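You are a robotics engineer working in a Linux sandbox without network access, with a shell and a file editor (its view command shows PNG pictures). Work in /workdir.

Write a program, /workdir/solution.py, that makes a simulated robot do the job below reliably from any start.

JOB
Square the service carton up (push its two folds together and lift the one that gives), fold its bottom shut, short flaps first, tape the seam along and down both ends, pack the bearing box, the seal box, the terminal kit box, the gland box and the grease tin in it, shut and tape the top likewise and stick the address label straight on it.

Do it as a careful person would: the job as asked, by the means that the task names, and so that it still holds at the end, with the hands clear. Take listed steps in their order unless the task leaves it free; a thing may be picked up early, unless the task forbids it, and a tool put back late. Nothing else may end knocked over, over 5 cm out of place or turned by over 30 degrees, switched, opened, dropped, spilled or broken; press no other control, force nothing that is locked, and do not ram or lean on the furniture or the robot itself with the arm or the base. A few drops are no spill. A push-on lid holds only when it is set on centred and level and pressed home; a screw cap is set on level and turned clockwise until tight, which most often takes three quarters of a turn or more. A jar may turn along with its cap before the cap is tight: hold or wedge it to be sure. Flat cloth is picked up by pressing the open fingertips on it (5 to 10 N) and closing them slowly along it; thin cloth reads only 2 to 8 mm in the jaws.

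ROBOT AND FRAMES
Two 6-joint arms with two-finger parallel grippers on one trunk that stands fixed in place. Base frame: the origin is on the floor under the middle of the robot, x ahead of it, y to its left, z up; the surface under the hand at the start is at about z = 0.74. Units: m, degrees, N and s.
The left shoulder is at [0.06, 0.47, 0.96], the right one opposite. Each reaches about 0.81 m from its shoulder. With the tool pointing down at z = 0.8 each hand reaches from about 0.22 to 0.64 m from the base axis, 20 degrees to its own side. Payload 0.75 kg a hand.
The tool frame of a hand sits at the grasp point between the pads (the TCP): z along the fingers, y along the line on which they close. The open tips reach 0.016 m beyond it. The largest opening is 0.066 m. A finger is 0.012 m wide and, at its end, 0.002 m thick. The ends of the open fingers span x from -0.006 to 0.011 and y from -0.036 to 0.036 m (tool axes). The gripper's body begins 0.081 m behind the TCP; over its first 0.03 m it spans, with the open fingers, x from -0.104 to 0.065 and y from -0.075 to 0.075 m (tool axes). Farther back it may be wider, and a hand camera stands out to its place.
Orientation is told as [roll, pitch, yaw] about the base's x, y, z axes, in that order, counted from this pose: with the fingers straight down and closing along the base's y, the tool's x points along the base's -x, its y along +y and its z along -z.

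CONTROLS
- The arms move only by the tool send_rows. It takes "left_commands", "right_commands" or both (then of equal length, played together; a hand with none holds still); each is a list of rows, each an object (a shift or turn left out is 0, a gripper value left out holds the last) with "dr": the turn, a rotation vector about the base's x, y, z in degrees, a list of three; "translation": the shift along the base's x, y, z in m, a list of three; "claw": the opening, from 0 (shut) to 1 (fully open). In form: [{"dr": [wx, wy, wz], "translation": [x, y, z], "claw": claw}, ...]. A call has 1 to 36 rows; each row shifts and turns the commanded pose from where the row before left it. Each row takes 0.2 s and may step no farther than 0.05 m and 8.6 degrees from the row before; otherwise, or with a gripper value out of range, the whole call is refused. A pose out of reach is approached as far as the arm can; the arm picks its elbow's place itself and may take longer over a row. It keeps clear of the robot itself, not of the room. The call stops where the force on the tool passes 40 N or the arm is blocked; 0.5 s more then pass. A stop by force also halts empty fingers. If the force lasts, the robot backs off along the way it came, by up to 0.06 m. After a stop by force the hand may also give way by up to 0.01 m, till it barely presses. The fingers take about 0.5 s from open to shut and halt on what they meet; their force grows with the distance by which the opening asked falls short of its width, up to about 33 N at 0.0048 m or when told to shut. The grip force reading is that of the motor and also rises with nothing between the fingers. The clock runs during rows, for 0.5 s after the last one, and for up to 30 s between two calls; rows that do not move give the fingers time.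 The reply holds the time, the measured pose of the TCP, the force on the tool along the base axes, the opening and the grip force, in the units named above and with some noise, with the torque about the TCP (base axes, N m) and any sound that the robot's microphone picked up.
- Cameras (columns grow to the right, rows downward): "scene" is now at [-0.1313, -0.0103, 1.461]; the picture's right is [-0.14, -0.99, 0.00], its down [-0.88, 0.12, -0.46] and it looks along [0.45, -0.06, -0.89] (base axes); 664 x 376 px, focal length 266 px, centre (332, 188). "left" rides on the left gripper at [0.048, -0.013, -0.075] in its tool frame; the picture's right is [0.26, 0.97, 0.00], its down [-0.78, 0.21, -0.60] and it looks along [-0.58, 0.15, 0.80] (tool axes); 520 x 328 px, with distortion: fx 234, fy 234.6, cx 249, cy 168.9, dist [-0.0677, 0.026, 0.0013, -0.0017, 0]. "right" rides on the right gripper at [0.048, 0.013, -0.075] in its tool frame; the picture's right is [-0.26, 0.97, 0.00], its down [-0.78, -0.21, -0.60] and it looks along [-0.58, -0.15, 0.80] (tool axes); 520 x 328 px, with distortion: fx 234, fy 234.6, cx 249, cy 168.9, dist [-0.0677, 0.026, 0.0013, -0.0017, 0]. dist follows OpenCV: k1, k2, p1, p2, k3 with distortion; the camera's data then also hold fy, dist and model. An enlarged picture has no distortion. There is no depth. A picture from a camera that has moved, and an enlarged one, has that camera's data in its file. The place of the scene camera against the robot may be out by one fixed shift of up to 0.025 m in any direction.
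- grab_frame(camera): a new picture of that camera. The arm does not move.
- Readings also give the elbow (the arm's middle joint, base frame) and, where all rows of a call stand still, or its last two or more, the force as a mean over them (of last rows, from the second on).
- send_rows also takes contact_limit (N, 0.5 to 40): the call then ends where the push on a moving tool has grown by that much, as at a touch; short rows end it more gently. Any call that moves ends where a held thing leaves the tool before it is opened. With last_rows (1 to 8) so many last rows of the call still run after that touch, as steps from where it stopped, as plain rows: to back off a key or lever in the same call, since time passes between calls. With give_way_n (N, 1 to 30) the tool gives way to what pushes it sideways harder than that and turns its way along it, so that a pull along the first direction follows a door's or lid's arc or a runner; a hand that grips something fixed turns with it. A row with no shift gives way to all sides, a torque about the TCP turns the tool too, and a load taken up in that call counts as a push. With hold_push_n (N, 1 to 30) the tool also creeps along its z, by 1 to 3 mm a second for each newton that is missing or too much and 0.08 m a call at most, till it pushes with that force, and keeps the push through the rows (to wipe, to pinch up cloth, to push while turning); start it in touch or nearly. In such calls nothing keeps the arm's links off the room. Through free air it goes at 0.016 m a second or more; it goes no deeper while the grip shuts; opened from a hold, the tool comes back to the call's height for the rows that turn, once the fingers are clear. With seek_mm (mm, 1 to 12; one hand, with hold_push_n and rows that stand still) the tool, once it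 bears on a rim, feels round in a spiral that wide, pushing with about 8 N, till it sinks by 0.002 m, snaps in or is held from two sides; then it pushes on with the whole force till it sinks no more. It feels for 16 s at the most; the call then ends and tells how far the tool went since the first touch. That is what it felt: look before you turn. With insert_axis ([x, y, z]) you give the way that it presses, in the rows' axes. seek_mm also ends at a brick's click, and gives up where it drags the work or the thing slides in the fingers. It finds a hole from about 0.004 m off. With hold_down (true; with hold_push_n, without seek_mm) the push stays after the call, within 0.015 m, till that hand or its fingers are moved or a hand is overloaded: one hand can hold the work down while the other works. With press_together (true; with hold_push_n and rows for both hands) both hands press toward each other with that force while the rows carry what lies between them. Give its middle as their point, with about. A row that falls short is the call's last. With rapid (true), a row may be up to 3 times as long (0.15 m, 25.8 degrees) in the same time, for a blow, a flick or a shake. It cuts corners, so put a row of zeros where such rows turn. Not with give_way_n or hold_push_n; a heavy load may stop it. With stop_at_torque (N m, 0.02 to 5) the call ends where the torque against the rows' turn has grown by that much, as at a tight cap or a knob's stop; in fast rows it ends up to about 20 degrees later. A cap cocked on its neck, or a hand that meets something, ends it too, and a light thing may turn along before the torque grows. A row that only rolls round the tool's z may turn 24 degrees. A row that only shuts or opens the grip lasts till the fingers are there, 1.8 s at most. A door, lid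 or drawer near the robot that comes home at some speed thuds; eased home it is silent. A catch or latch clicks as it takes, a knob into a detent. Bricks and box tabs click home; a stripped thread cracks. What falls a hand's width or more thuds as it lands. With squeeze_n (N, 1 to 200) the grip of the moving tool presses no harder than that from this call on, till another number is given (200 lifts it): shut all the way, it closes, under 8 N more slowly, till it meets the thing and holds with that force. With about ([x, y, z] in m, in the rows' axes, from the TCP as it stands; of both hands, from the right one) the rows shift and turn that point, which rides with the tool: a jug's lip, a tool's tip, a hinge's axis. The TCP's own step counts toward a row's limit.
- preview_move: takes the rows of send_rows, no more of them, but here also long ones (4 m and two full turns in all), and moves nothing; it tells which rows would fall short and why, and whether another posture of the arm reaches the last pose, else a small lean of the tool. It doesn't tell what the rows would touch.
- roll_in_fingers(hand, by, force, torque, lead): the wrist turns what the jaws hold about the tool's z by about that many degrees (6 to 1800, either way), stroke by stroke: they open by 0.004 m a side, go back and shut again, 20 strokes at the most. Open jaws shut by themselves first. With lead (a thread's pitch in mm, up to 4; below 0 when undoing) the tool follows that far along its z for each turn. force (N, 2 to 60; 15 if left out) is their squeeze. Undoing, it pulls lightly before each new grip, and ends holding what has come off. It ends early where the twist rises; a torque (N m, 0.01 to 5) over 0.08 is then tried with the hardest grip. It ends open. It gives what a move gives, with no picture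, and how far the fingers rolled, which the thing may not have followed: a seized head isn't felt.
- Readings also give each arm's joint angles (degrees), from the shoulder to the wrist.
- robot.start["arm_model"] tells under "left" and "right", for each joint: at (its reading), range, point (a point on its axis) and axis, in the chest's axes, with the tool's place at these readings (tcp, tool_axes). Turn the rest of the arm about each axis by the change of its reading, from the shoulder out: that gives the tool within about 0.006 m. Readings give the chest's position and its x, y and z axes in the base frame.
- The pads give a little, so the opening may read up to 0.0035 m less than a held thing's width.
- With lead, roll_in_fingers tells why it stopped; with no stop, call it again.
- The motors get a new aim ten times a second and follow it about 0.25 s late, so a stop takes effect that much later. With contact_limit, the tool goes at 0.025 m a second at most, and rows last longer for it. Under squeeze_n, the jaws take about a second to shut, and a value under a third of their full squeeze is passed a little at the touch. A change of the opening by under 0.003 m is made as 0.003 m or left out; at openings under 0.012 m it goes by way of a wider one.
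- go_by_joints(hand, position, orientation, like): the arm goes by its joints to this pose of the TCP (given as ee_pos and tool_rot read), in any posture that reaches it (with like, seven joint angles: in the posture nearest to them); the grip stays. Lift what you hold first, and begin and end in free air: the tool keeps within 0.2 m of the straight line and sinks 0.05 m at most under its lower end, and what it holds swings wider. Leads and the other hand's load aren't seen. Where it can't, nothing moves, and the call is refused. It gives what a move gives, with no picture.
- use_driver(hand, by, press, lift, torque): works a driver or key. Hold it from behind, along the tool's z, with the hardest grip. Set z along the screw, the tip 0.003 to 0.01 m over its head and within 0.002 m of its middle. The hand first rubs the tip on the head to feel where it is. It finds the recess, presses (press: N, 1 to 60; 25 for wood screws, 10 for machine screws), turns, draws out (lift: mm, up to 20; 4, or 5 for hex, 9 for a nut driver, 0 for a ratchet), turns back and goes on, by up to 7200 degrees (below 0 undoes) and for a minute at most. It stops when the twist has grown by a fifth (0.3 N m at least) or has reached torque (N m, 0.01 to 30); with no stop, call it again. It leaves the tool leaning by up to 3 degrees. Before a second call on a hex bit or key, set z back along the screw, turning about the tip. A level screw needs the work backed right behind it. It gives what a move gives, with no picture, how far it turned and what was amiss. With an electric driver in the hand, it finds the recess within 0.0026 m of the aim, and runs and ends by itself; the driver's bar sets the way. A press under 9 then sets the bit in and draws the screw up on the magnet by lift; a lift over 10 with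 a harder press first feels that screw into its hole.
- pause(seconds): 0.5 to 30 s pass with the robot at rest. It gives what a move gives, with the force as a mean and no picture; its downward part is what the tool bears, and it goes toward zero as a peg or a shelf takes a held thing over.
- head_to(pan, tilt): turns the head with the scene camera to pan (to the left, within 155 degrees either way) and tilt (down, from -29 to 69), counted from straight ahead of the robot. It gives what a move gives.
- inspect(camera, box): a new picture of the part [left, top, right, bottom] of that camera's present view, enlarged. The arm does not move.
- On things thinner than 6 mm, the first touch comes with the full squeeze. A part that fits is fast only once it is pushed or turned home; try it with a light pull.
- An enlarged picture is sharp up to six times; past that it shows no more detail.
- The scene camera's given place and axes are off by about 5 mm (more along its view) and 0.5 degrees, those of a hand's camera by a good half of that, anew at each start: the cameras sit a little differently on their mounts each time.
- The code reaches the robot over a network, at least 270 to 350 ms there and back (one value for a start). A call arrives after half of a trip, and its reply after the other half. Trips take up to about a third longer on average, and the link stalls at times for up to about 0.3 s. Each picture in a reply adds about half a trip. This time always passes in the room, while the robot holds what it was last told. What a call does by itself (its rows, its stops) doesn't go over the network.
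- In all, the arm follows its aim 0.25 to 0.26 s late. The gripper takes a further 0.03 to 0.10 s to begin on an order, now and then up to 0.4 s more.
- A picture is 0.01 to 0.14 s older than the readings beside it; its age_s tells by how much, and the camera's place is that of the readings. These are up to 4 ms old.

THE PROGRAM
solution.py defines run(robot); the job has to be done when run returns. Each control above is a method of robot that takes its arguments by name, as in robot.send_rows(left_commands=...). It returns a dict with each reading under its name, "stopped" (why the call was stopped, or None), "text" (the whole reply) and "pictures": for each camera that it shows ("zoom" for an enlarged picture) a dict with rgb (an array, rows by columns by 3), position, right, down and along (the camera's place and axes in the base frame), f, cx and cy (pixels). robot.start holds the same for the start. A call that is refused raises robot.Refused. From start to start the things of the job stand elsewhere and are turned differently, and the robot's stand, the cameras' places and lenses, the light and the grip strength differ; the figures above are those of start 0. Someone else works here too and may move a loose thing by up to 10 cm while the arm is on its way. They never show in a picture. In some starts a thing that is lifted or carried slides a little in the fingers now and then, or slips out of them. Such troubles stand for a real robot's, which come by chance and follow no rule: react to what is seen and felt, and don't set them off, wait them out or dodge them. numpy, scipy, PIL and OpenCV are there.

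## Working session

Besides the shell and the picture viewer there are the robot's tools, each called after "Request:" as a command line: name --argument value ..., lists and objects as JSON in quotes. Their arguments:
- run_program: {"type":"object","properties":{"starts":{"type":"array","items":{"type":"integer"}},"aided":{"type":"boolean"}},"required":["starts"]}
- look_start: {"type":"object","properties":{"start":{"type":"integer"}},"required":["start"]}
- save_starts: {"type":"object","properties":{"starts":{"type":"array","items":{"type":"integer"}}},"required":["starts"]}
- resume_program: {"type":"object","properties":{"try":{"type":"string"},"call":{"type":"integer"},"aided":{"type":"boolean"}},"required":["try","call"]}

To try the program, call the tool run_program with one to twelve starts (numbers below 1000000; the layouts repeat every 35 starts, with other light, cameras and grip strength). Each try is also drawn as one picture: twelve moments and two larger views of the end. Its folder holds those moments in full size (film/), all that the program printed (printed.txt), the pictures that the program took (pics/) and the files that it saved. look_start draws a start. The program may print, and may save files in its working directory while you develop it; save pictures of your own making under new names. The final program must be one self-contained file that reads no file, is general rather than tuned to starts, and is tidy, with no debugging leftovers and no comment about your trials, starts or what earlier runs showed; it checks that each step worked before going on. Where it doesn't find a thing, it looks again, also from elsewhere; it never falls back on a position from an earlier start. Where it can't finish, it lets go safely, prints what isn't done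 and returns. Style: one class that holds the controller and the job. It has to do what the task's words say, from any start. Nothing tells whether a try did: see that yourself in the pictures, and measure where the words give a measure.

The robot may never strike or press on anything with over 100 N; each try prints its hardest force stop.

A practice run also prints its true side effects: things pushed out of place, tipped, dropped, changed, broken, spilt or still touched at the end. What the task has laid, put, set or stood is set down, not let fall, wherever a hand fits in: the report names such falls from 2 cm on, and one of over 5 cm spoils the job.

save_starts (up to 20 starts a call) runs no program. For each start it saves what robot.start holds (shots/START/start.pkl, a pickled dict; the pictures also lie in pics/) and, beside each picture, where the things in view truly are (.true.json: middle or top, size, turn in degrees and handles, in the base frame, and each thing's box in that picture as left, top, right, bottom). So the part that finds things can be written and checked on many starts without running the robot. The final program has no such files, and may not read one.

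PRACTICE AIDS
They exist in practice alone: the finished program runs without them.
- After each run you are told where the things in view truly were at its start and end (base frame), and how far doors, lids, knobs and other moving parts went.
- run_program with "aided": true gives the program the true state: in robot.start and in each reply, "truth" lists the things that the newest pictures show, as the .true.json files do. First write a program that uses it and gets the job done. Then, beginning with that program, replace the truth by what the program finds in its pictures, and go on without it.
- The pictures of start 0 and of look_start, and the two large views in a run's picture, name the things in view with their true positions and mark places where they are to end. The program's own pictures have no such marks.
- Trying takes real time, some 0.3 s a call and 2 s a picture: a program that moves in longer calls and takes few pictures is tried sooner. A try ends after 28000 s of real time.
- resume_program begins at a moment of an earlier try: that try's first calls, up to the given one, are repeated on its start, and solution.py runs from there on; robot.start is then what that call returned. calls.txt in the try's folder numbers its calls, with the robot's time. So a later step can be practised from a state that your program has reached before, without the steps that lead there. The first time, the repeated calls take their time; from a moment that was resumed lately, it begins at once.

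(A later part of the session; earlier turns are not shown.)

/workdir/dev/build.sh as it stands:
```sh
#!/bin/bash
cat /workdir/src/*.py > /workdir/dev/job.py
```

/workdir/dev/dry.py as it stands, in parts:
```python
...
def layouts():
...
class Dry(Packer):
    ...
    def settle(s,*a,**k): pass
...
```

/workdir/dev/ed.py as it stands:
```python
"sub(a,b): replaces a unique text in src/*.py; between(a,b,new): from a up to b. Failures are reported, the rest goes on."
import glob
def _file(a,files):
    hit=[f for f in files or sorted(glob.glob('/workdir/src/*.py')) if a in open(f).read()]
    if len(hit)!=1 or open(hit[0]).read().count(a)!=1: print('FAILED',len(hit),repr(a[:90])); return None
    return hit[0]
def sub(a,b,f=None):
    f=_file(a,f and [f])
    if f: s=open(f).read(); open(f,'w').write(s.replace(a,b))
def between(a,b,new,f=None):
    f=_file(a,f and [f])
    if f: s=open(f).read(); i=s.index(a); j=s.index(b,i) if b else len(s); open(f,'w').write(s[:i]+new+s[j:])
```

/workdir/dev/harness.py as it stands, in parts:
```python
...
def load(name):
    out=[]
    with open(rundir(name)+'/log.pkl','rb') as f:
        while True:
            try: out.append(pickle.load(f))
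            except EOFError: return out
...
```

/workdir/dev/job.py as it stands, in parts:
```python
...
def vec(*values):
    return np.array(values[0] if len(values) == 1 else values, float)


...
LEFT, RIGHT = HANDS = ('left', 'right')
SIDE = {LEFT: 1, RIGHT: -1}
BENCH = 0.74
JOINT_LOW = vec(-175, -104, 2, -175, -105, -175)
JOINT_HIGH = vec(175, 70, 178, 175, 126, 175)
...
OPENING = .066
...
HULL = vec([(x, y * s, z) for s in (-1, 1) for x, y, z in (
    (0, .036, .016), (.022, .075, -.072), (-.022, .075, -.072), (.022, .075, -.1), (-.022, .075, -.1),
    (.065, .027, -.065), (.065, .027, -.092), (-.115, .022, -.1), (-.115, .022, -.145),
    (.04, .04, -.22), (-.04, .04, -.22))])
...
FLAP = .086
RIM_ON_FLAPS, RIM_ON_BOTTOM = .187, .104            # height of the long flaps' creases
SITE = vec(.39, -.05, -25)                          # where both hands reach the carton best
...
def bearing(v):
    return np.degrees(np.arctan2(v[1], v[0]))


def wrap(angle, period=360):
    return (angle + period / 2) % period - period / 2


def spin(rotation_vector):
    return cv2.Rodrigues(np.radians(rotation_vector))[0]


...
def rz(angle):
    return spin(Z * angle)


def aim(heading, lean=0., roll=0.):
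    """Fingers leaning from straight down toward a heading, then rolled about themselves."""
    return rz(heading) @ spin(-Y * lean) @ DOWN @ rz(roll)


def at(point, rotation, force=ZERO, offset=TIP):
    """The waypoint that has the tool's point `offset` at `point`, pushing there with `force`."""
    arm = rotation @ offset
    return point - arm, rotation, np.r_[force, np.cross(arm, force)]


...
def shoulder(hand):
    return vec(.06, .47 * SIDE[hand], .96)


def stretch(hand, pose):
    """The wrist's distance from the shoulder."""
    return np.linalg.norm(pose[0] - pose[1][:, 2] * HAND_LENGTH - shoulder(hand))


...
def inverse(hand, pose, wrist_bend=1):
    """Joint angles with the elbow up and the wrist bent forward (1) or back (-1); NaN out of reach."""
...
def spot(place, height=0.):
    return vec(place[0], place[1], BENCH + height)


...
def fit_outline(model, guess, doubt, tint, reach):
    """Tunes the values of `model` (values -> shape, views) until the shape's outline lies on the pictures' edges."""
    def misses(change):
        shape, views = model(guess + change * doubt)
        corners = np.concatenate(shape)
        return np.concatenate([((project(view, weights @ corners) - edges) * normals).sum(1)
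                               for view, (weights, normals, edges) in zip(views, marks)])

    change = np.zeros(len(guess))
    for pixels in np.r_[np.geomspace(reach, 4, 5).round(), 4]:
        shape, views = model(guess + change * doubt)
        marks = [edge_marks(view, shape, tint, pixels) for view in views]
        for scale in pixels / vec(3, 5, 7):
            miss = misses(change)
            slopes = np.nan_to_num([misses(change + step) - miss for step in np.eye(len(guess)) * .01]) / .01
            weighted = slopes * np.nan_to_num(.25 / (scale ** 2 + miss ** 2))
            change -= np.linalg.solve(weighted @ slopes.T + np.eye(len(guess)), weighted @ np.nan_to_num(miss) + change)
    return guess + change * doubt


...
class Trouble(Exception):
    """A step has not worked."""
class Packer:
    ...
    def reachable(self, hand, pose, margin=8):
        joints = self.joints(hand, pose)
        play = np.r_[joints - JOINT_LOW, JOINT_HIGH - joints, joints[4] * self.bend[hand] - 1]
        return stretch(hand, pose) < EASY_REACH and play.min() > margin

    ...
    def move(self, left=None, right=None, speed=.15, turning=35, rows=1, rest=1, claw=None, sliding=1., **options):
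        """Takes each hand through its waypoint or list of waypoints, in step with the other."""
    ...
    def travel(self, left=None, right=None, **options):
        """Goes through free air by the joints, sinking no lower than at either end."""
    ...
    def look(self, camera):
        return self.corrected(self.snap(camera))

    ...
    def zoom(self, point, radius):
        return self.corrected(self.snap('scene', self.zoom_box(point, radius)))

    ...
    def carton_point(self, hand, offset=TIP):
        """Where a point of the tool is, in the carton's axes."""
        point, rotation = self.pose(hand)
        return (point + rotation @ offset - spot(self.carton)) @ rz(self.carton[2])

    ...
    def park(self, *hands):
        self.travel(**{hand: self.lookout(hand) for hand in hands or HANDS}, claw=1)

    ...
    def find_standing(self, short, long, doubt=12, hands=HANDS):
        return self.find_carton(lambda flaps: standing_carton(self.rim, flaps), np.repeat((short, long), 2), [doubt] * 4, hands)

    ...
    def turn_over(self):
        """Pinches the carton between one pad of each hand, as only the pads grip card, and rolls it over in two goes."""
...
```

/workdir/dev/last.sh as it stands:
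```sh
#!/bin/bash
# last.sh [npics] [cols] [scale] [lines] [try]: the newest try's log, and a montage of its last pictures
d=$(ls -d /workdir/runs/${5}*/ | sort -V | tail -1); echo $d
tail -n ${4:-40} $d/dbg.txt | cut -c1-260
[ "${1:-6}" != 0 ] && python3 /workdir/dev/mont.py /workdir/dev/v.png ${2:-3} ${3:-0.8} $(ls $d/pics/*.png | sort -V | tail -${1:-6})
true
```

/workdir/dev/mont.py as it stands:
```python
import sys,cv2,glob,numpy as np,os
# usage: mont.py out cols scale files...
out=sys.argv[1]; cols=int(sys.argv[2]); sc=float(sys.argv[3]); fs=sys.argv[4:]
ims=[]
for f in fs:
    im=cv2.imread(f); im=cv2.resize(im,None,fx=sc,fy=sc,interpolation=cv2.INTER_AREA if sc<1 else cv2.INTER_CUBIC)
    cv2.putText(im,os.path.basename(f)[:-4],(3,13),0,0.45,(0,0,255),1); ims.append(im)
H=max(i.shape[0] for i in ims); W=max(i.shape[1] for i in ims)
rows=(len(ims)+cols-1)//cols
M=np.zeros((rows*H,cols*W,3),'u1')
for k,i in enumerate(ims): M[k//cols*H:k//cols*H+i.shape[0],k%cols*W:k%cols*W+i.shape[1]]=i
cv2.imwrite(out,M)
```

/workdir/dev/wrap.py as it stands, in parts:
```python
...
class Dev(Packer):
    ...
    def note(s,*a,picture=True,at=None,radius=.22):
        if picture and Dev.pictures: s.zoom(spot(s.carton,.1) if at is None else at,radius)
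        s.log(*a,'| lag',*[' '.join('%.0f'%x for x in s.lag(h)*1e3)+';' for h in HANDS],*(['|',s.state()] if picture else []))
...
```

```bash
cd /workdir; cat > dev/t_cone.py <<'E'
import sys; sys.path.insert(0,'/workdir/dev')
from job import *
np.set_printoptions(precision=3,suppress=True,linewidth=250)
def pinch(hand,place,height,roll,start,lean,r,gap=0):
    turn=rz(place[2]); R=turn@spin(Y*(roll+start))@aim(-90*SIDE[hand],lean,r)
    return at(spot(place,height)+turn@Y*SIDE[hand]*(.089+gap),R,offset=vec(0,.033*np.sign(r),.016))
for hand in HANDS:
  for sense in (1,-1):
    res=[]
    for lean in (42,50,60):
     for r in (90,-90):
      for start in range(-80,-9,10):
       for bend in (1,-1):
        m=999;st=0;low=9;plat=9; jump=0
        for x in (.39,.42):
          prev=None
          for place,h,roll in [((x,-.05,-25),.121,0),((x,-.05,0),.124,0),((x,-.05,-25),.2,0)]+[((x,-.05,0),.2,a) for a in range(0,91,15)]+[((x,-.05,0),.093,90)]:
            p=pinch(hand,vec(place),h,roll*sense,start*sense,lean,r); q=inverse(hand,p,bend)
            mm=np.minimum(q-JOINT_LOW,JOINT_HIGH-q); mm[4]=min(mm[4],abs(q[4])); m=min(m,np.nan_to_num(mm.min(),nan=-99)); st=max(st,stretch(hand,p))
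            if prev is not None: jump=max(jump,np.nan_to_num(np.abs(q-prev).max()))
            prev=q
            pts=p[0]+HULL@p[1].T; low=min(low,pts[:,2].min()-BENCH); plat=min(plat,np.maximum(pts[:,0]-.18,pts[:,2]-.833).min())
        if m>8 and jump<100 and low>.01 and plat>.01: res.append((round(st,3),lean,r,start,bend,round(m),round(low,3),round(plat,3)))
    print(hand,sense); [print('  ',x) for x in sorted(res)[:40:2]]
E
dev/build.sh; python3 dev/t_cone.py
```

```text
left 1
   (np.float64(0.476), 50, 90, -70, -1, 13, np.float64(0.024), np.float64(0.049))
   (np.float64(0.476), 60, -90, -80, 1, 11, np.float64(0.034), np.float64(0.081))
   (np.float64(0.478), 60, 90, -70, -1, 20, np.float64(0.016), np.float64(0.08))
   (np.float64(0.482), 60, 90, -60, -1, 21, np.float64(0.027), np.float64(0.078))
   (np.float64(0.488), 60, 90, -50, -1, 21, np.float64(0.04), np.float64(0.082))
   (np.float64(0.497), 60, -90, -40, 1, 19, np.float64(0.012), np.float64(0.1))
   (np.float64(0.502), 50, -90, -50, 1, 14, np.float64(0.044), np.float64(0.101))
   (np.float64(0.509), 60, 90, -30, -1, 16, np.float64(0.031), np.float64(0.075))
   (np.float64(0.512), 50, 90, -40, -1, 17, np.float64(0.047), np.float64(0.061))
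   (np.float64(0.524), 50, 90, -30, -1, 13, np.float64(0.04), np.float64(0.063))
   (np.float64(0.534), 50, 90, -20, -1, 10, np.float64(0.034), np.float64(0.079))
   (np.float64(0.55), 42, -90, -30, 1, 10, np.float64(0.018), np.float64(0.116))
left -1
   (np.float64(0.563), 60, -90, -10, 1, 9, np.float64(0.027), np.float64(0.081))
right 1
   (np.float64(0.399), 60, 90, -80, -1, 17, np.float64(0.034), np.float64(0.01))
   (np.float64(0.47), 60, -90, -10, -1, 9, np.float64(0.027), np.float64(0.018))
right -1
   (np.float64(0.399), 60, 90, -10, -1, 17, np.float64(0.027), np.float64(0.062))
   (np.float64(0.422), 60, 90, -30, 1, 30, np.float64(0.031), np.float64(0.07))
   (np.float64(0.432), 60, 90, -40, 1, 31, np.float64(0.036), np.float64(0.071))
   (np.float64(0.442), 60, -90, -50, -1, 22, np.float64(0.027), np.float64(0.07))
   (np.float64(0.448), 50, 90, -30, 1, 19, np.float64(0.04), np.float64(0.054))
   (np.float64(0.451), 60, 90, -60, 1, 26, np.float64(0.027), np.float64(0.069))
   (np.float64(0.458), 60, 90, -70, 1, 23, np.float64(0.016), np.float64(0.068))
   (np.float64(0.461), 50, 90, -40, 1, 27, np.float64(0.047), np.float64(0.07))
   (np.float64(0.469), 42, -90, -30, -1, 18, np.float64(0.018), np.float64(0.055))
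   (np.float64(0.473), 50, 90, -50, 1, 27, np.float64(0.053), np.float64(0.084))
   (np.float64(0.482), 50, 90, -60, 1, 23, np.float64(0.038), np.float64(0.084))
   (np.float64(0.485), 42, 90, -40, 1, 13, np.float64(0.056), np.float64(0.085))
   (np.float64(0.498), 42, -90, -50, -1, 11, np.float64(0.057), np.float64(0.05))
   (np.float64(0.499), 50, 90, -80, 1, 17, np.float64(0.013), np.float64(0.088))
   (np.float64(0.518), 42, 90, -70, 1, 17, np.float64(0.03), np.float64(0.101))
```

```bash
cd /workdir; sed -i 's/if m>8 and jump<100 and low>.01 and plat>.01: res.append((round(st,3),lean,r,start,bend,round(m),round(low,3),round(plat,3)))/if bend==1 and m>-3 and low>.005 and plat>-.01: res.append(f"{lean} r{r} start{start} st{st:.3f} m{m:.0f} low{low:.3f} plat{plat:.3f} jump{jump:.0f}")/; s/sorted(res)\[:40:2\]/res/' dev/t_cone.py; python3 dev/t_cone.py
```

```text
left 1
   42 r90 start-60 st0.513 m-3 low0.046 plat0.055 jump349
   42 r90 start-30 st0.550 m-1 low0.047 plat0.069 jump349
   42 r90 start-20 st0.561 m-1 low0.039 plat0.074 jump347
   42 r-90 start-70 st0.497 m-2 low0.050 plat0.055 jump349
   42 r-90 start-60 st0.513 m-3 low0.053 plat0.080 jump333
   42 r-90 start-40 st0.539 m8 low0.037 plat0.102 jump88
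   42 r-90 start-30 st0.550 m10 low0.018 plat0.116 jump64
   50 r90 start-70 st0.476 m-3 low0.024 plat0.049 jump348
   50 r90 start-40 st0.512 m-3 low0.047 plat0.061 jump348
   50 r90 start-30 st0.524 m-1 low0.040 plat0.063 jump347
   50 r90 start-10 st0.542 m-3 low0.030 plat0.085 jump348
   50 r-90 start-80 st0.461 m-3 low0.041 plat0.048 jump53
   50 r-90 start-70 st0.476 m0 low0.043 plat0.049 jump59
   50 r-90 start-60 st0.489 m5 low0.047 plat0.075 jump65
   50 r-90 start-50 st0.502 m14 low0.044 plat0.101 jump69
   50 r-90 start-40 st0.512 m17 low0.026 plat0.118 jump68
   50 r-90 start-30 st0.524 m13 low0.010 plat0.121 jump58
   60 r90 start-80 st0.476 m9 low0.010 plat0.081 jump48
   60 r90 start-70 st0.478 m-1 low0.016 plat0.080 jump51
   60 r90 start-60 st0.482 m-3 low0.027 plat0.078 jump346
   60 r90 start-40 st0.497 m-1 low0.036 plat0.076 jump347
   60 r90 start-30 st0.509 m-3 low0.031 plat0.075 jump346
   60 r90 start-10 st0.536 m-1 low0.027 plat0.084 jump347
   60 r-90 start-80 st0.476 m11 low0.034 plat0.081 jump48
   60 r-90 start-70 st0.478 m18 low0.037 plat0.080 jump51
   60 r-90 start-60 st0.482 m21 low0.039 plat0.083 jump53
   60 r-90 start-50 st0.488 m21 low0.027 plat0.089 jump54
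   60 r-90 start-40 st0.497 m19 low0.012 plat0.100 jump53
left -1
   50 r-90 start-20 st0.593 m-0 low0.034 plat0.049 jump55
   50 r-90 start-10 st0.575 m-3 low0.030 plat0.048 jump48
   60 r-90 start-30 st0.588 m3 low0.031 plat0.083 jump53
   60 r-90 start-20 st0.576 m7 low0.028 plat0.080 jump48
   60 r-90 start-10 st0.563 m9 low0.027 plat0.081 jump44
right 1
   42 r90 start-60 st0.469 m1 low0.053 plat0.051 jump323
   42 r90 start-50 st0.485 m5 low0.057 plat0.049 jump308
   42 r90 start-40 st0.498 m9 low0.037 plat0.050 jump285
   42 r90 start-30 st0.510 m10 low0.018 plat0.054 jump261
   42 r-90 start-70 st0.452 m-3 low0.030 plat-0.008 jump350
   42 r-90 start-40 st0.498 m-3 low0.056 plat0.014 jump350
   42 r-90 start-30 st0.510 m-1 low0.047 plat0.013 jump349
   42 r-90 start-10 st0.532 m-3 low0.032 plat0.057 jump350
   50 r90 start-80 st0.416 m-2 low0.041 plat0.005 jump343
   50 r90 start-60 st0.448 m-3 low0.047 plat0.041 jump301
   50 r90 start-50 st0.461 m3 low0.044 plat0.053 jump296
   50 r90 start-40 st0.473 m11 low0.026 plat0.053 jump291
   50 r90 start-30 st0.486 m0 low0.010 plat0.055 jump286
   50 r-90 start-80 st0.416 m4 low0.013 plat0.005 jump307
   50 r-90 start-60 st0.448 m-0 low0.038 plat-0.009 jump348
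   50 r-90 start-30 st0.486 m-0 low0.040 plat0.015 jump348
   60 r90 start-70 st0.411 m5 low0.037 plat0.012 jump307
   60 r90 start-60 st0.424 m4 low0.039 plat0.021 jump305
   60 r90 start-50 st0.435 m-1 low0.027 plat0.033 jump304
   60 r90 start-40 st0.446 m-3 low0.012 plat0.044 jump301
   60 r-90 start-80 st0.399 m8 low0.010 plat0.010 jump309
   60 r-90 start-70 st0.411 m7 low0.016 plat0.012 jump307
   60 r-90 start-60 st0.424 m-2 low0.027 plat0.003 jump305
   60 r-90 start-50 st0.435 m-2 low0.040 plat-0.005 jump347
   60 r-90 start-30 st0.456 m-2 low0.031 plat-0.001 jump347
   60 r-90 start-20 st0.464 m-2 low0.028 plat0.017 jump347
right -1
   42 r90 start-80 st0.527 m13 low0.016 plat0.104 jump39
   42 r90 start-70 st0.518 m17 low0.030 plat0.101 jump42
   42 r90 start-60 st0.509 m21 low0.046 plat0.098 jump50
   42 r90 start-50 st0.498 m19 low0.058 plat0.096 jump50
   42 r90 start-40 st0.485 m13 low0.056 plat0.085 jump58
   42 r90 start-30 st0.469 m5 low0.047 plat0.055 jump58
   42 r90 start-20 st0.452 m-0 low0.039 plat0.027 jump51
   42 r90 start-10 st0.433 m-2 low0.032 plat0.026 jump58
   42 r-90 start-80 st0.527 m-3 low0.048 plat0.082 jump350
   42 r-90 start-60 st0.509 m-1 low0.053 plat0.054 jump349
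   42 r-90 start-50 st0.498 m-3 low0.057 plat0.050 jump350
   50 r90 start-80 st0.499 m17 low0.013 plat0.088 jump37
   50 r90 start-70 st0.492 m20 low0.024 plat0.085 jump35
   50 r90 start-60 st0.482 m23 low0.038 plat0.084 jump33
   50 r90 start-50 st0.473 m27 low0.053 plat0.084 jump36
   50 r90 start-40 st0.461 m27 low0.047 plat0.070 jump37
   50 r90 start-30 st0.448 m19 low0.040 plat0.054 jump37
   50 r90 start-20 st0.433 m13 low0.034 plat0.049 jump38
   50 r90 start-10 st0.416 m4 low0.030 plat0.048 jump44
   50 r-90 start-60 st0.482 m-2 low0.047 plat0.063 jump348
   50 r-90 start-30 st0.448 m-2 low0.010 plat0.054 jump351
   60 r90 start-80 st0.464 m21 low0.010 plat0.070 jump34
   60 r90 start-70 st0.458 m23 low0.016 plat0.068 jump33
   60 r90 start-60 st0.451 m26 low0.027 plat0.069 jump34
   60 r90 start-50 st0.442 m28 low0.040 plat0.070 jump36
   60 r90 start-40 st0.432 m31 low0.036 plat0.071 jump39
   60 r90 start-30 st0.422 m30 low0.031 plat0.070 jump42
   60 r90 start-20 st0.411 m18 low0.028 plat0.065 jump45
   60 r90 start-10 st0.399 m8 low0.027 plat0.062 jump49
   60 r-90 start-60 st0.451 m-2 low0.039 plat0.069 jump347
   60 r-90 start-40 st0.432 m-2 low0.012 plat0.071 jump349
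```

```bash
cd /workdir; PYTHONPATH=dev python3 - <<'E'
from ed import *
between("    def turn_over(self):","    def open_front_flap",'''    def turn_over(self):
        """Pinches the carton between one fingertip of each hand, turns it straight and rolls it over in two goes."""
        def pinching(place, height, roll, gap=0., push=13.):
            turn = rz(place[2])
            return [at(spot(place, height) + turn @ Y * SIDE[hand] * (.089 + gap),
                       turn @ spin(Y * roll) @ aim(-90 * SIDE[hand], 52, -90 * SIDE[hand]),
                       turn @ Y * -SIDE[hand] * push * (gap == 0), vec(0, -SIDE[hand] * OPENING / 2, .016)) for hand in HANDS]

        def both(*stages, **options):
            self.move(*map(list, zip(*(pinching(*stage) for stage in stages))), **options)

        def carry(start, before, end, after, first, last):
            top = max(before, after) + .01 + (last - first) * .0006
            self.travel(*pinching(start, .23, first, .03), claw=1)
            both((start, before, first, .02), speed=.1)
            self.settle(*HANDS)
            both((start, before, first, 0, 0), (start, before, first), rows=4, speed=.04)
            self.note('pinched', self.carton_point(LEFT, vec(0, -.033, .016)), self.carton_point(RIGHT, vec(0, .033, .016)))  #dev
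            both((start, top, first), (end, top, first), speed=.06, turning=20)
            self.note('lifted')  #dev
            both(*((end, top, roll) for roll in np.linspace(first, last, 10)), turning=20)
            self.note('rolled')  #dev
            both((end, after + .012, last), speed=.06)
            both((end, after - .003, last), speed=.02)
            self.note('down')  #dev
            both((end, after, last, 0, 0), (end, after + .005, last, .02), (end, .23, last * .5, .03), rows=3, speed=.1)

        self.find_standing(90, 90, 3)
        square = SITE * (1, 1, 0)
        carry(self.carton, .123, square, .123, 0, 0)
        carry(square, .123, square + X * .027, .124, -48, 42)
        carry(square, .124, square, RIM_ON_FLAPS / 2, -48, 42)
        self.carton, self.rim = square, RIM_ON_BOTTOM
        self.find_standing(0, 0, 6)

''')
E
python3 dev/dry.py 10; python3 dev/go.py 079 10
```

```text
turn the carton over            left   stretch 0.576 (16) margin 13 q-2 (14) x 0.66 (16)
turn the carton over            right  stretch 0.453 (24) margin 23 q-5 (1) x 0.56 (24)
open it                         left   stretch 0.560 (16) margin 33 q-2 (14) x 0.53 (16)
open it                         right  stretch 0.531 (24) margin 21 q-5 (1) x 0.53 (16)
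(348, 'end of log')
resume 079_start21 348
```

Request:
resume_program --try "079_start21" --call 348 --aided true

```text
start 21: the program ran to its end; ended at 806 s after 74 calls; force stops 0; side effects: none; picture: runs/085_start21/film.png
truly, at the start (base frame, m): service carton middle [0.44, 0.035, 0.742], turned -90.0 degrees; bearing box middle [0.418, 0.226, 0.757], turned -71.0 degrees; service carton inside top [0.395, 0.035, 0.828], turned -90.0 degrees; seal box middle [0.474, 0.336, 0.752], turned 170.0 degrees; terminal kit box middle [0.316, 0.41, 0.758], turned 76.0 degrees; gland box middle [0.322, 0.205, 0.756], turned 61.0 degrees; grease tin middle [0.32, -0.32, 0.758], turned -90.0 degrees; address label middle [0.59, 0.28, 0.815], turned -90.0 degrees; service carton front bottom flap middle [0.346, 0.035, 0.742], turned to 0.0 degrees (shut 90.0, open 0.0); service carton left bottom flap middle [0.35, 0.07, 0.749], turned to 0.0 degrees (shut 90.0, open 0.0); service carton back bottom flap middle [0.346, -0.135, 0.752], turned to 0.0 degrees (shut 90.0, open 0.0); service carton left wall middle [0.44, 0.07, 0.749], turned to 2.0 degrees (shut 90.0, open 0.0); service carton back wall middle [0.44, -0.135, 0.752], turned to 178.0 degrees (shut 90.0, open 0.0); label feeder middle [0.616, 0.28, 0.777], turned -90.0 degrees; service carton left top flap middle [0.53, 0.07, 0.749], turned to 0.0 degrees (shut 90.0, open 0.0); service carton front top flap middle [0.534, 0.035, 0.742], turned to 0.0 degrees (shut 90.0, open 0.0)
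truly, at the end (base frame, m): service carton middle [0.36, -0.129, 0.792], turned 154.0 degrees; bearing box middle [0.418, 0.226, 0.757], turned -71.0 degrees; service carton inside top [0.397, -0.051, 0.748], turned 154.0 degrees; seal box middle [0.474, 0.336, 0.752], turned 170.0 degrees; terminal kit box middle [0.316, 0.41, 0.758], turned 76.0 degrees; gland box middle [0.322, 0.206, 0.756], turned 61.0 degrees; grease tin middle [0.32, -0.32, 0.758], turned -90.0 degrees; address label middle [0.59, 0.28, 0.815], turned -90.0 degrees; service carton front top flap middle [0.347, -0.155, 0.875], turned to -42.5 degrees (shut 90.0, open 0.0); service carton left top flap middle [0.504, -0.102, 0.882], turned to 0.0 degrees (shut 90.0, open 0.0); service carton right top flap middle [0.285, 0.003, 0.882], turned to 0.0 degrees (shut 90.0, open 0.0); service carton back top flap middle [0.429, 0.03, 0.886], turned to 0.4 degrees (shut 90.0, open 0.0); red tape gun middle [0.462, -0.391, 0.769], turned 11.0 degrees; service carton left wall middle [0.504, -0.102, 0.793], turned to 87.8 degrees (shut 90.0, open 0.0); service carton front bottom flap middle [0.378, -0.09, 0.742], turned to 89.9 degrees (shut 90.0, open 0.0); service carton right wall middle [0.285, 0.003, 0.793], turned to 87.8 degrees (shut 90.0, open 0.0)
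truly, parts that move: service carton front bottom flap turns from 90 (shut) to 0 (open) degrees: 0 at the start, 0 to 90 on the way, 89.9 at the end; service carton left bottom flap turns from 90 (shut) to 0 (open) degrees: 0 at the start, 0 to 92.4 on the way, 89.8 at the end; service carton back bottom flap turns from 90 (shut) to 0 (open) degrees: 0 at the start, 0 to 90.3 on the way, 89.9 at the end; service carton left wall turns from 90 (shut) to 0 (open) degrees: 2 at the start, 2 to 87.8 on the way, 87.8 at the end; service carton back wall turns from 90 (shut) to 0 (open) degrees: 178 at the start, 92.2 to 178 on the way, 92.2 at the end; service carton left top flap turns from 90 (shut) to 0 (open) degrees: 0 at the start, 0 to 0 on the way, 0 at the end; service carton front top flap turns from 90 (shut) to 0 (open) degrees: 0 at the start, -73.4 to 0.7 on the way, -42.5 at the end; service carton right bottom flap turns from 90 (shut) to 0 (open) degrees: 92.4 at the start, 89.7 to 92.4 on the way, 89.7 at the end
```

```bash
cd /workdir; dev/last.sh 0 3 1 40; python3 dev/mont.py dev/v.png 4 0.55 $(ls runs/085_start21/pics/*zoom*.png | sort -V | tail -20)
```

```text
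/workdir/runs/085_start21/
[348] STEP 10 turn the carton over t 649.2
[352] carton [396m -47m -24.3 90.1 90.1 90.1 91] [490m 684m 750m] | [396m -44m 921m -26 90] bb=90 bt=2 fb=90 lb=92 rb=92 rw=88
[358] pinched [0m 90m 121m] [1m -87m 124m] | lag 0 -1 2; -2 -1 -1; | [396m -45m 922m -25 90] bb=90 fb=90 lb=92 rb=92 rw=88
[360] lifted | lag 0 -1 0; 2 -1 -2; | [389m -49m 933m -2 90] bb=90 fb=90 lb=92 rb=92 rw=88
[362] rolled | lag 1 -1 -0; 1 -1 -3; | [389m -49m 934m -1000m 90] bb=90 fb=90 lb=92 rb=92 rw=88
[365] down | lag 1 -0 -3; 0 -1 -3; | [388m -50m 922m -1000m 89] bb=90 fb=90 lb=92 rb=92 rw=88
[372] pinched [-37m 78m 126m] [33m -86m 123m] | lag -5 1 -3; -1 1 -0; | [390m -51m 922m -2 90] bb=90 fb=90 lb=92 rb=92 rw=88
[374] lifted | lag -2 1 -6; 3 0 -2; | [414m -51m 990m -2 89] bb=90 fb=90 lb=92 rb=92 rw=88
[376] rolled | lag -4 1 -2; -1 -0 3; | [479m -52m 932m 115 89] bb=90 fb=90 lb=92 rb=91 rw=88
[379] down | lag -6 1 -5; -1 0 1; | [480m -52m 867m 99 88] bb=90 fb=90 lb=92 rb=91 rw=88
[386] pinched [-39m 78m 126m] [33m -85m 124m] | lag -2 -1 -2; -1 -1 -0; | [480m -52m 867m 99 88] bb=90 fb=90 lb=91 rb=91 rw=88
[388] lifted | lag -2 -0 -1; 0 -0 -2; | [479m -51m 927m 160 89] bb=90 fb=90 lb=91 rb=91 rw=88
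[390] rolled | lag -1 0 -1; -0 -0 3; | [379m -50m 840m 179 90] bb=90 fb=90 lb=90 rb=90 rw=88
[393] down | lag -4 -0 -4; -2 -1 -3; | [379m -50m 840m 179 90] bb=90 fb=90 lb=90 rb=90 rw=88
[398] carton [386m -49m -95m 780m 2.4 1009m 1.7] [676m 702m 847m] | [379m -50m 840m 179 90] bb=90 fb=90 lb=90 rb=90 rw=88
[398] STEP 11 open it t 750.9
[406] gripped 3m 2m | lag 1 -1 2; -2 -1 -2; | [379m -50m 840m 179 90] bb=90 fb=90 lb=90 rb=90 rw=88
[411] at site | lag 2 -2 2; -3 -0 -1; | [396m -51m 748m 155 90] bb=90 fb=90 lb=90 rb=90 rw=88
[414] bent | lag -1 -2 2; -4 1 -1; | [398m -50m 748m 155 90] bb=90 fb=90 ft=-73 lb=90 rb=90 rw=88
[422] carton [392m -50m -24.8 1.6 3.2 -44.4 3.3] [590m 623m 653m] | [397m -51m 748m 154 90] bb=90 fb=90 ft=-42 lb=90 rb=90 rw=88
[422] END t 804.3
```

View /workdir/dev/v.png

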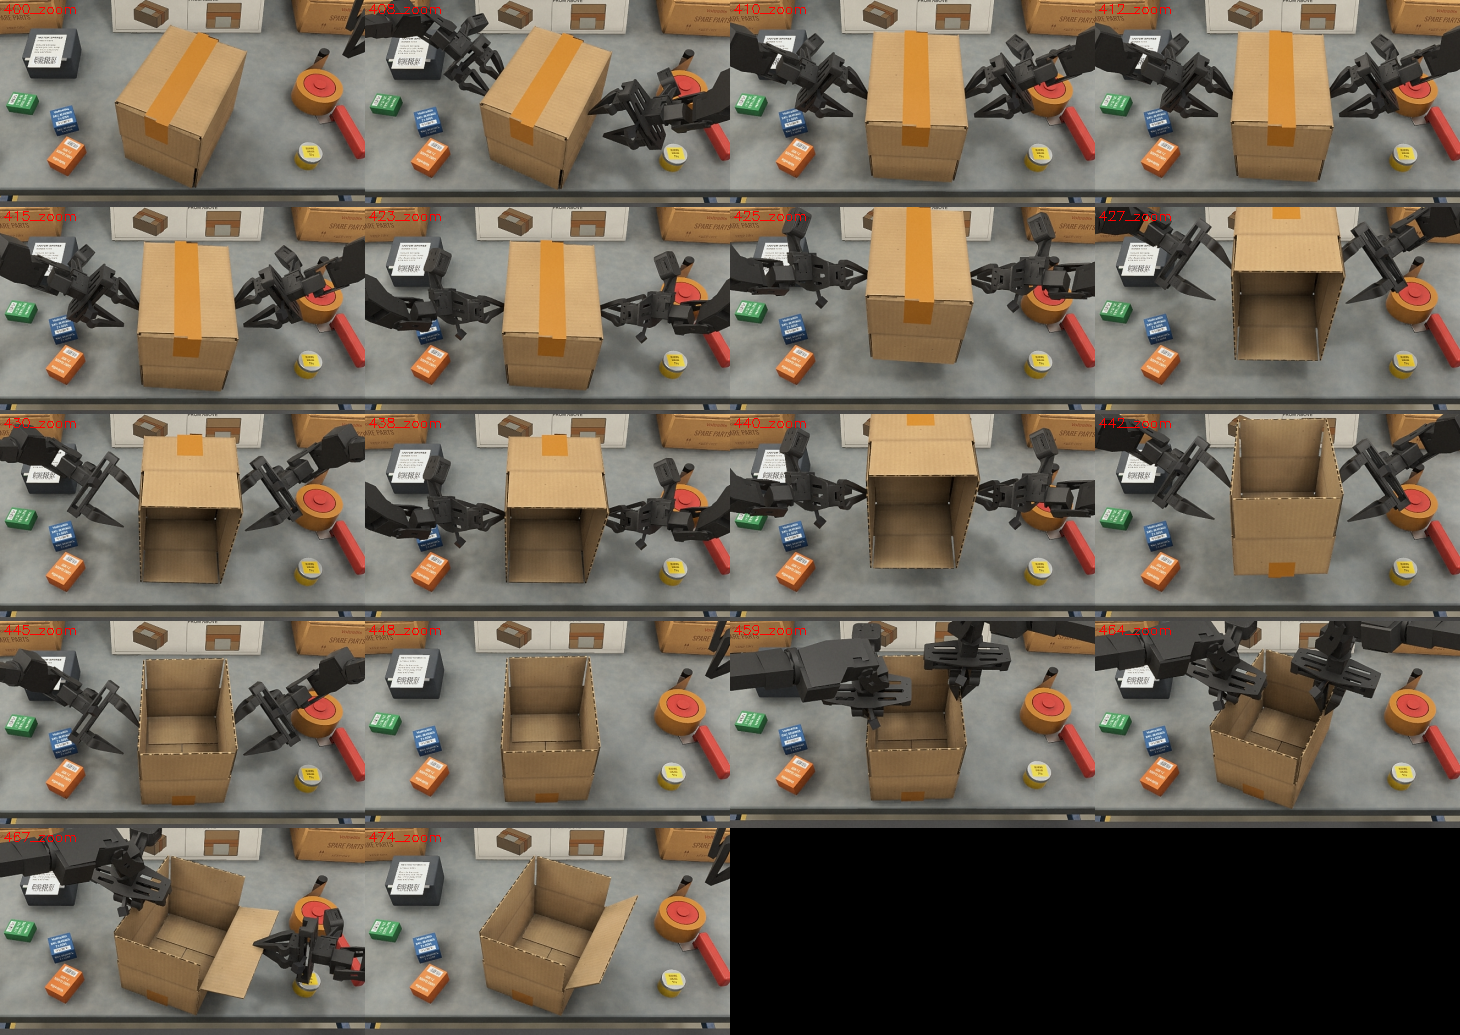

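```bash
cd /workdir
cat > dev/t_items0.py <<'E'
import sys; sys.path.insert(0,'/workdir/dev')
from dry import *
ims=[]
for s in (0,3,5,7,10,12,14,16,18,22,23,24):
    st=pickle.load(open(f'/workdir/shots/{s}/start.pkl','rb')); im=st['pictures']['scene']['rgb'][:,:,::-1]
    ims.append(cv2.resize(im[60:260,100:420],None,fx=1.5,fy=1.5,interpolation=cv2.INTER_CUBIC)); cv2.putText(ims[-1],str(s),(3,15),0,.6,(0,0,255))
cv2.imwrite('/workdir/dev/v.png',np.vstack([np.hstack(ims[i:i+3]) for i in range(0,12,3)]))
T=layouts()[21]
for n,t in T.items():
    if 'carton' not in n: print(n,{k:v for k,v in t.items() if k not in('name','box')})
E
python3 dev/t_items0.py
```

```text
bearing box {'centre': [0.418, 0.226, 0.757], 'size': [0.052, 0.052, 0.034], 'yaw': -71.0, 'tilt': 0, 'foot_top_z': [0.74, 0.774]}
seal box {'centre': [0.474, 0.336, 0.752], 'size': [0.045, 0.06, 0.024], 'yaw': 170.0, 'tilt': 0, 'foot_top_z': [0.74, 0.764]}
terminal kit box {'centre': [0.316, 0.41, 0.758], 'size': [0.05, 0.078, 0.036], 'yaw': 76.0, 'tilt': 0, 'foot_top_z': [0.74, 0.776]}
gland box {'centre': [0.322, 0.205, 0.756], 'size': [0.048, 0.07, 0.032], 'yaw': 61.0, 'tilt': 0, 'foot_top_z': [0.74, 0.772]}
grease tin {'centre': [0.32, -0.32, 0.758], 'size': [0.051, 0.051, 0.037], 'yaw': -90.0, 'tilt': 0, 'foot_top_z': [0.74, 0.777]}
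address label {'centre': [0.59, 0.28, 0.815], 'size': [0.076, 0.114, 0.0], 'yaw': -90.0, 'tilt': 0, 'foot_top_z': [0.814, 0.816]}
label feeder {'centre': [0.616, 0.28, 0.777], 'size': [0.12, 0.118, 0.075], 'yaw': -90.0, 'tilt': 0, 'foot_top_z': [0.74, 0.815]}
```

View /workdir/dev/v.png

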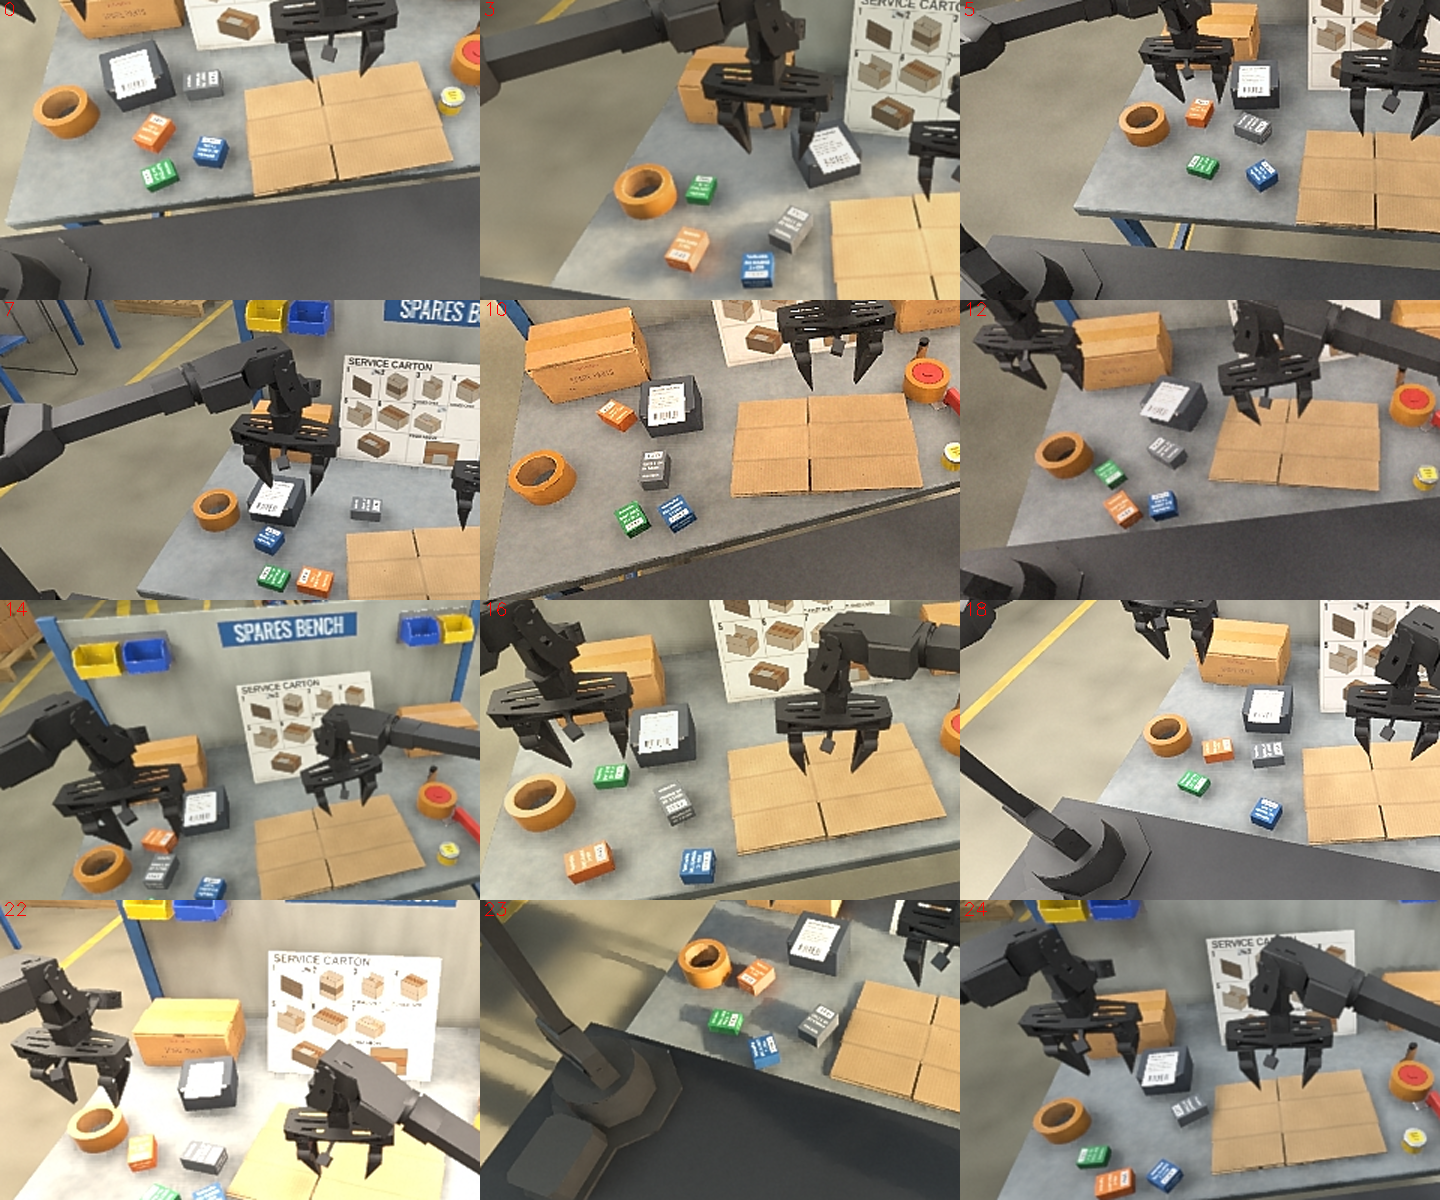

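```bash
cd /workdir; cat > dev/x3.py <<'E'
def collect(self):
    self.look('scene'); self.zoom(vec(.42,.27,.76),.27); self.zoom(vec(.4,-.35,.76),.2)
    for name in ('bearing box','seal box','terminal kit box','gland box','grease tin','address label'):
        t=Dev.truth.get(name)
        if not t: continue
        c=vec(t['centre']); self.zoom(c,.09); hand=RIGHT if name=='grease tin' else LEFT
        c[2]=t['foot_top_z'][1]
        b=bearing(c-shoulder(hand)); step=90 if name=='bearing box' else 180
        h=b if name=='grease tin' else b+wrap(t['yaw']+90-b,step)
        if name=='address label': h=b
        for lean in (12,25,35,45,55):
            p=at(c+Z*.06,aim(h,lean))
            if self.reachable(hand,p): break
        else: continue
        self.travel(**{hand:p},rest=3); self.look(hand); self.park(hand)
    raise Trouble('done')
Dev.square_up=collect
E
python3 dev/go.py -x dev/x3.py
```

```text
(no output)
```

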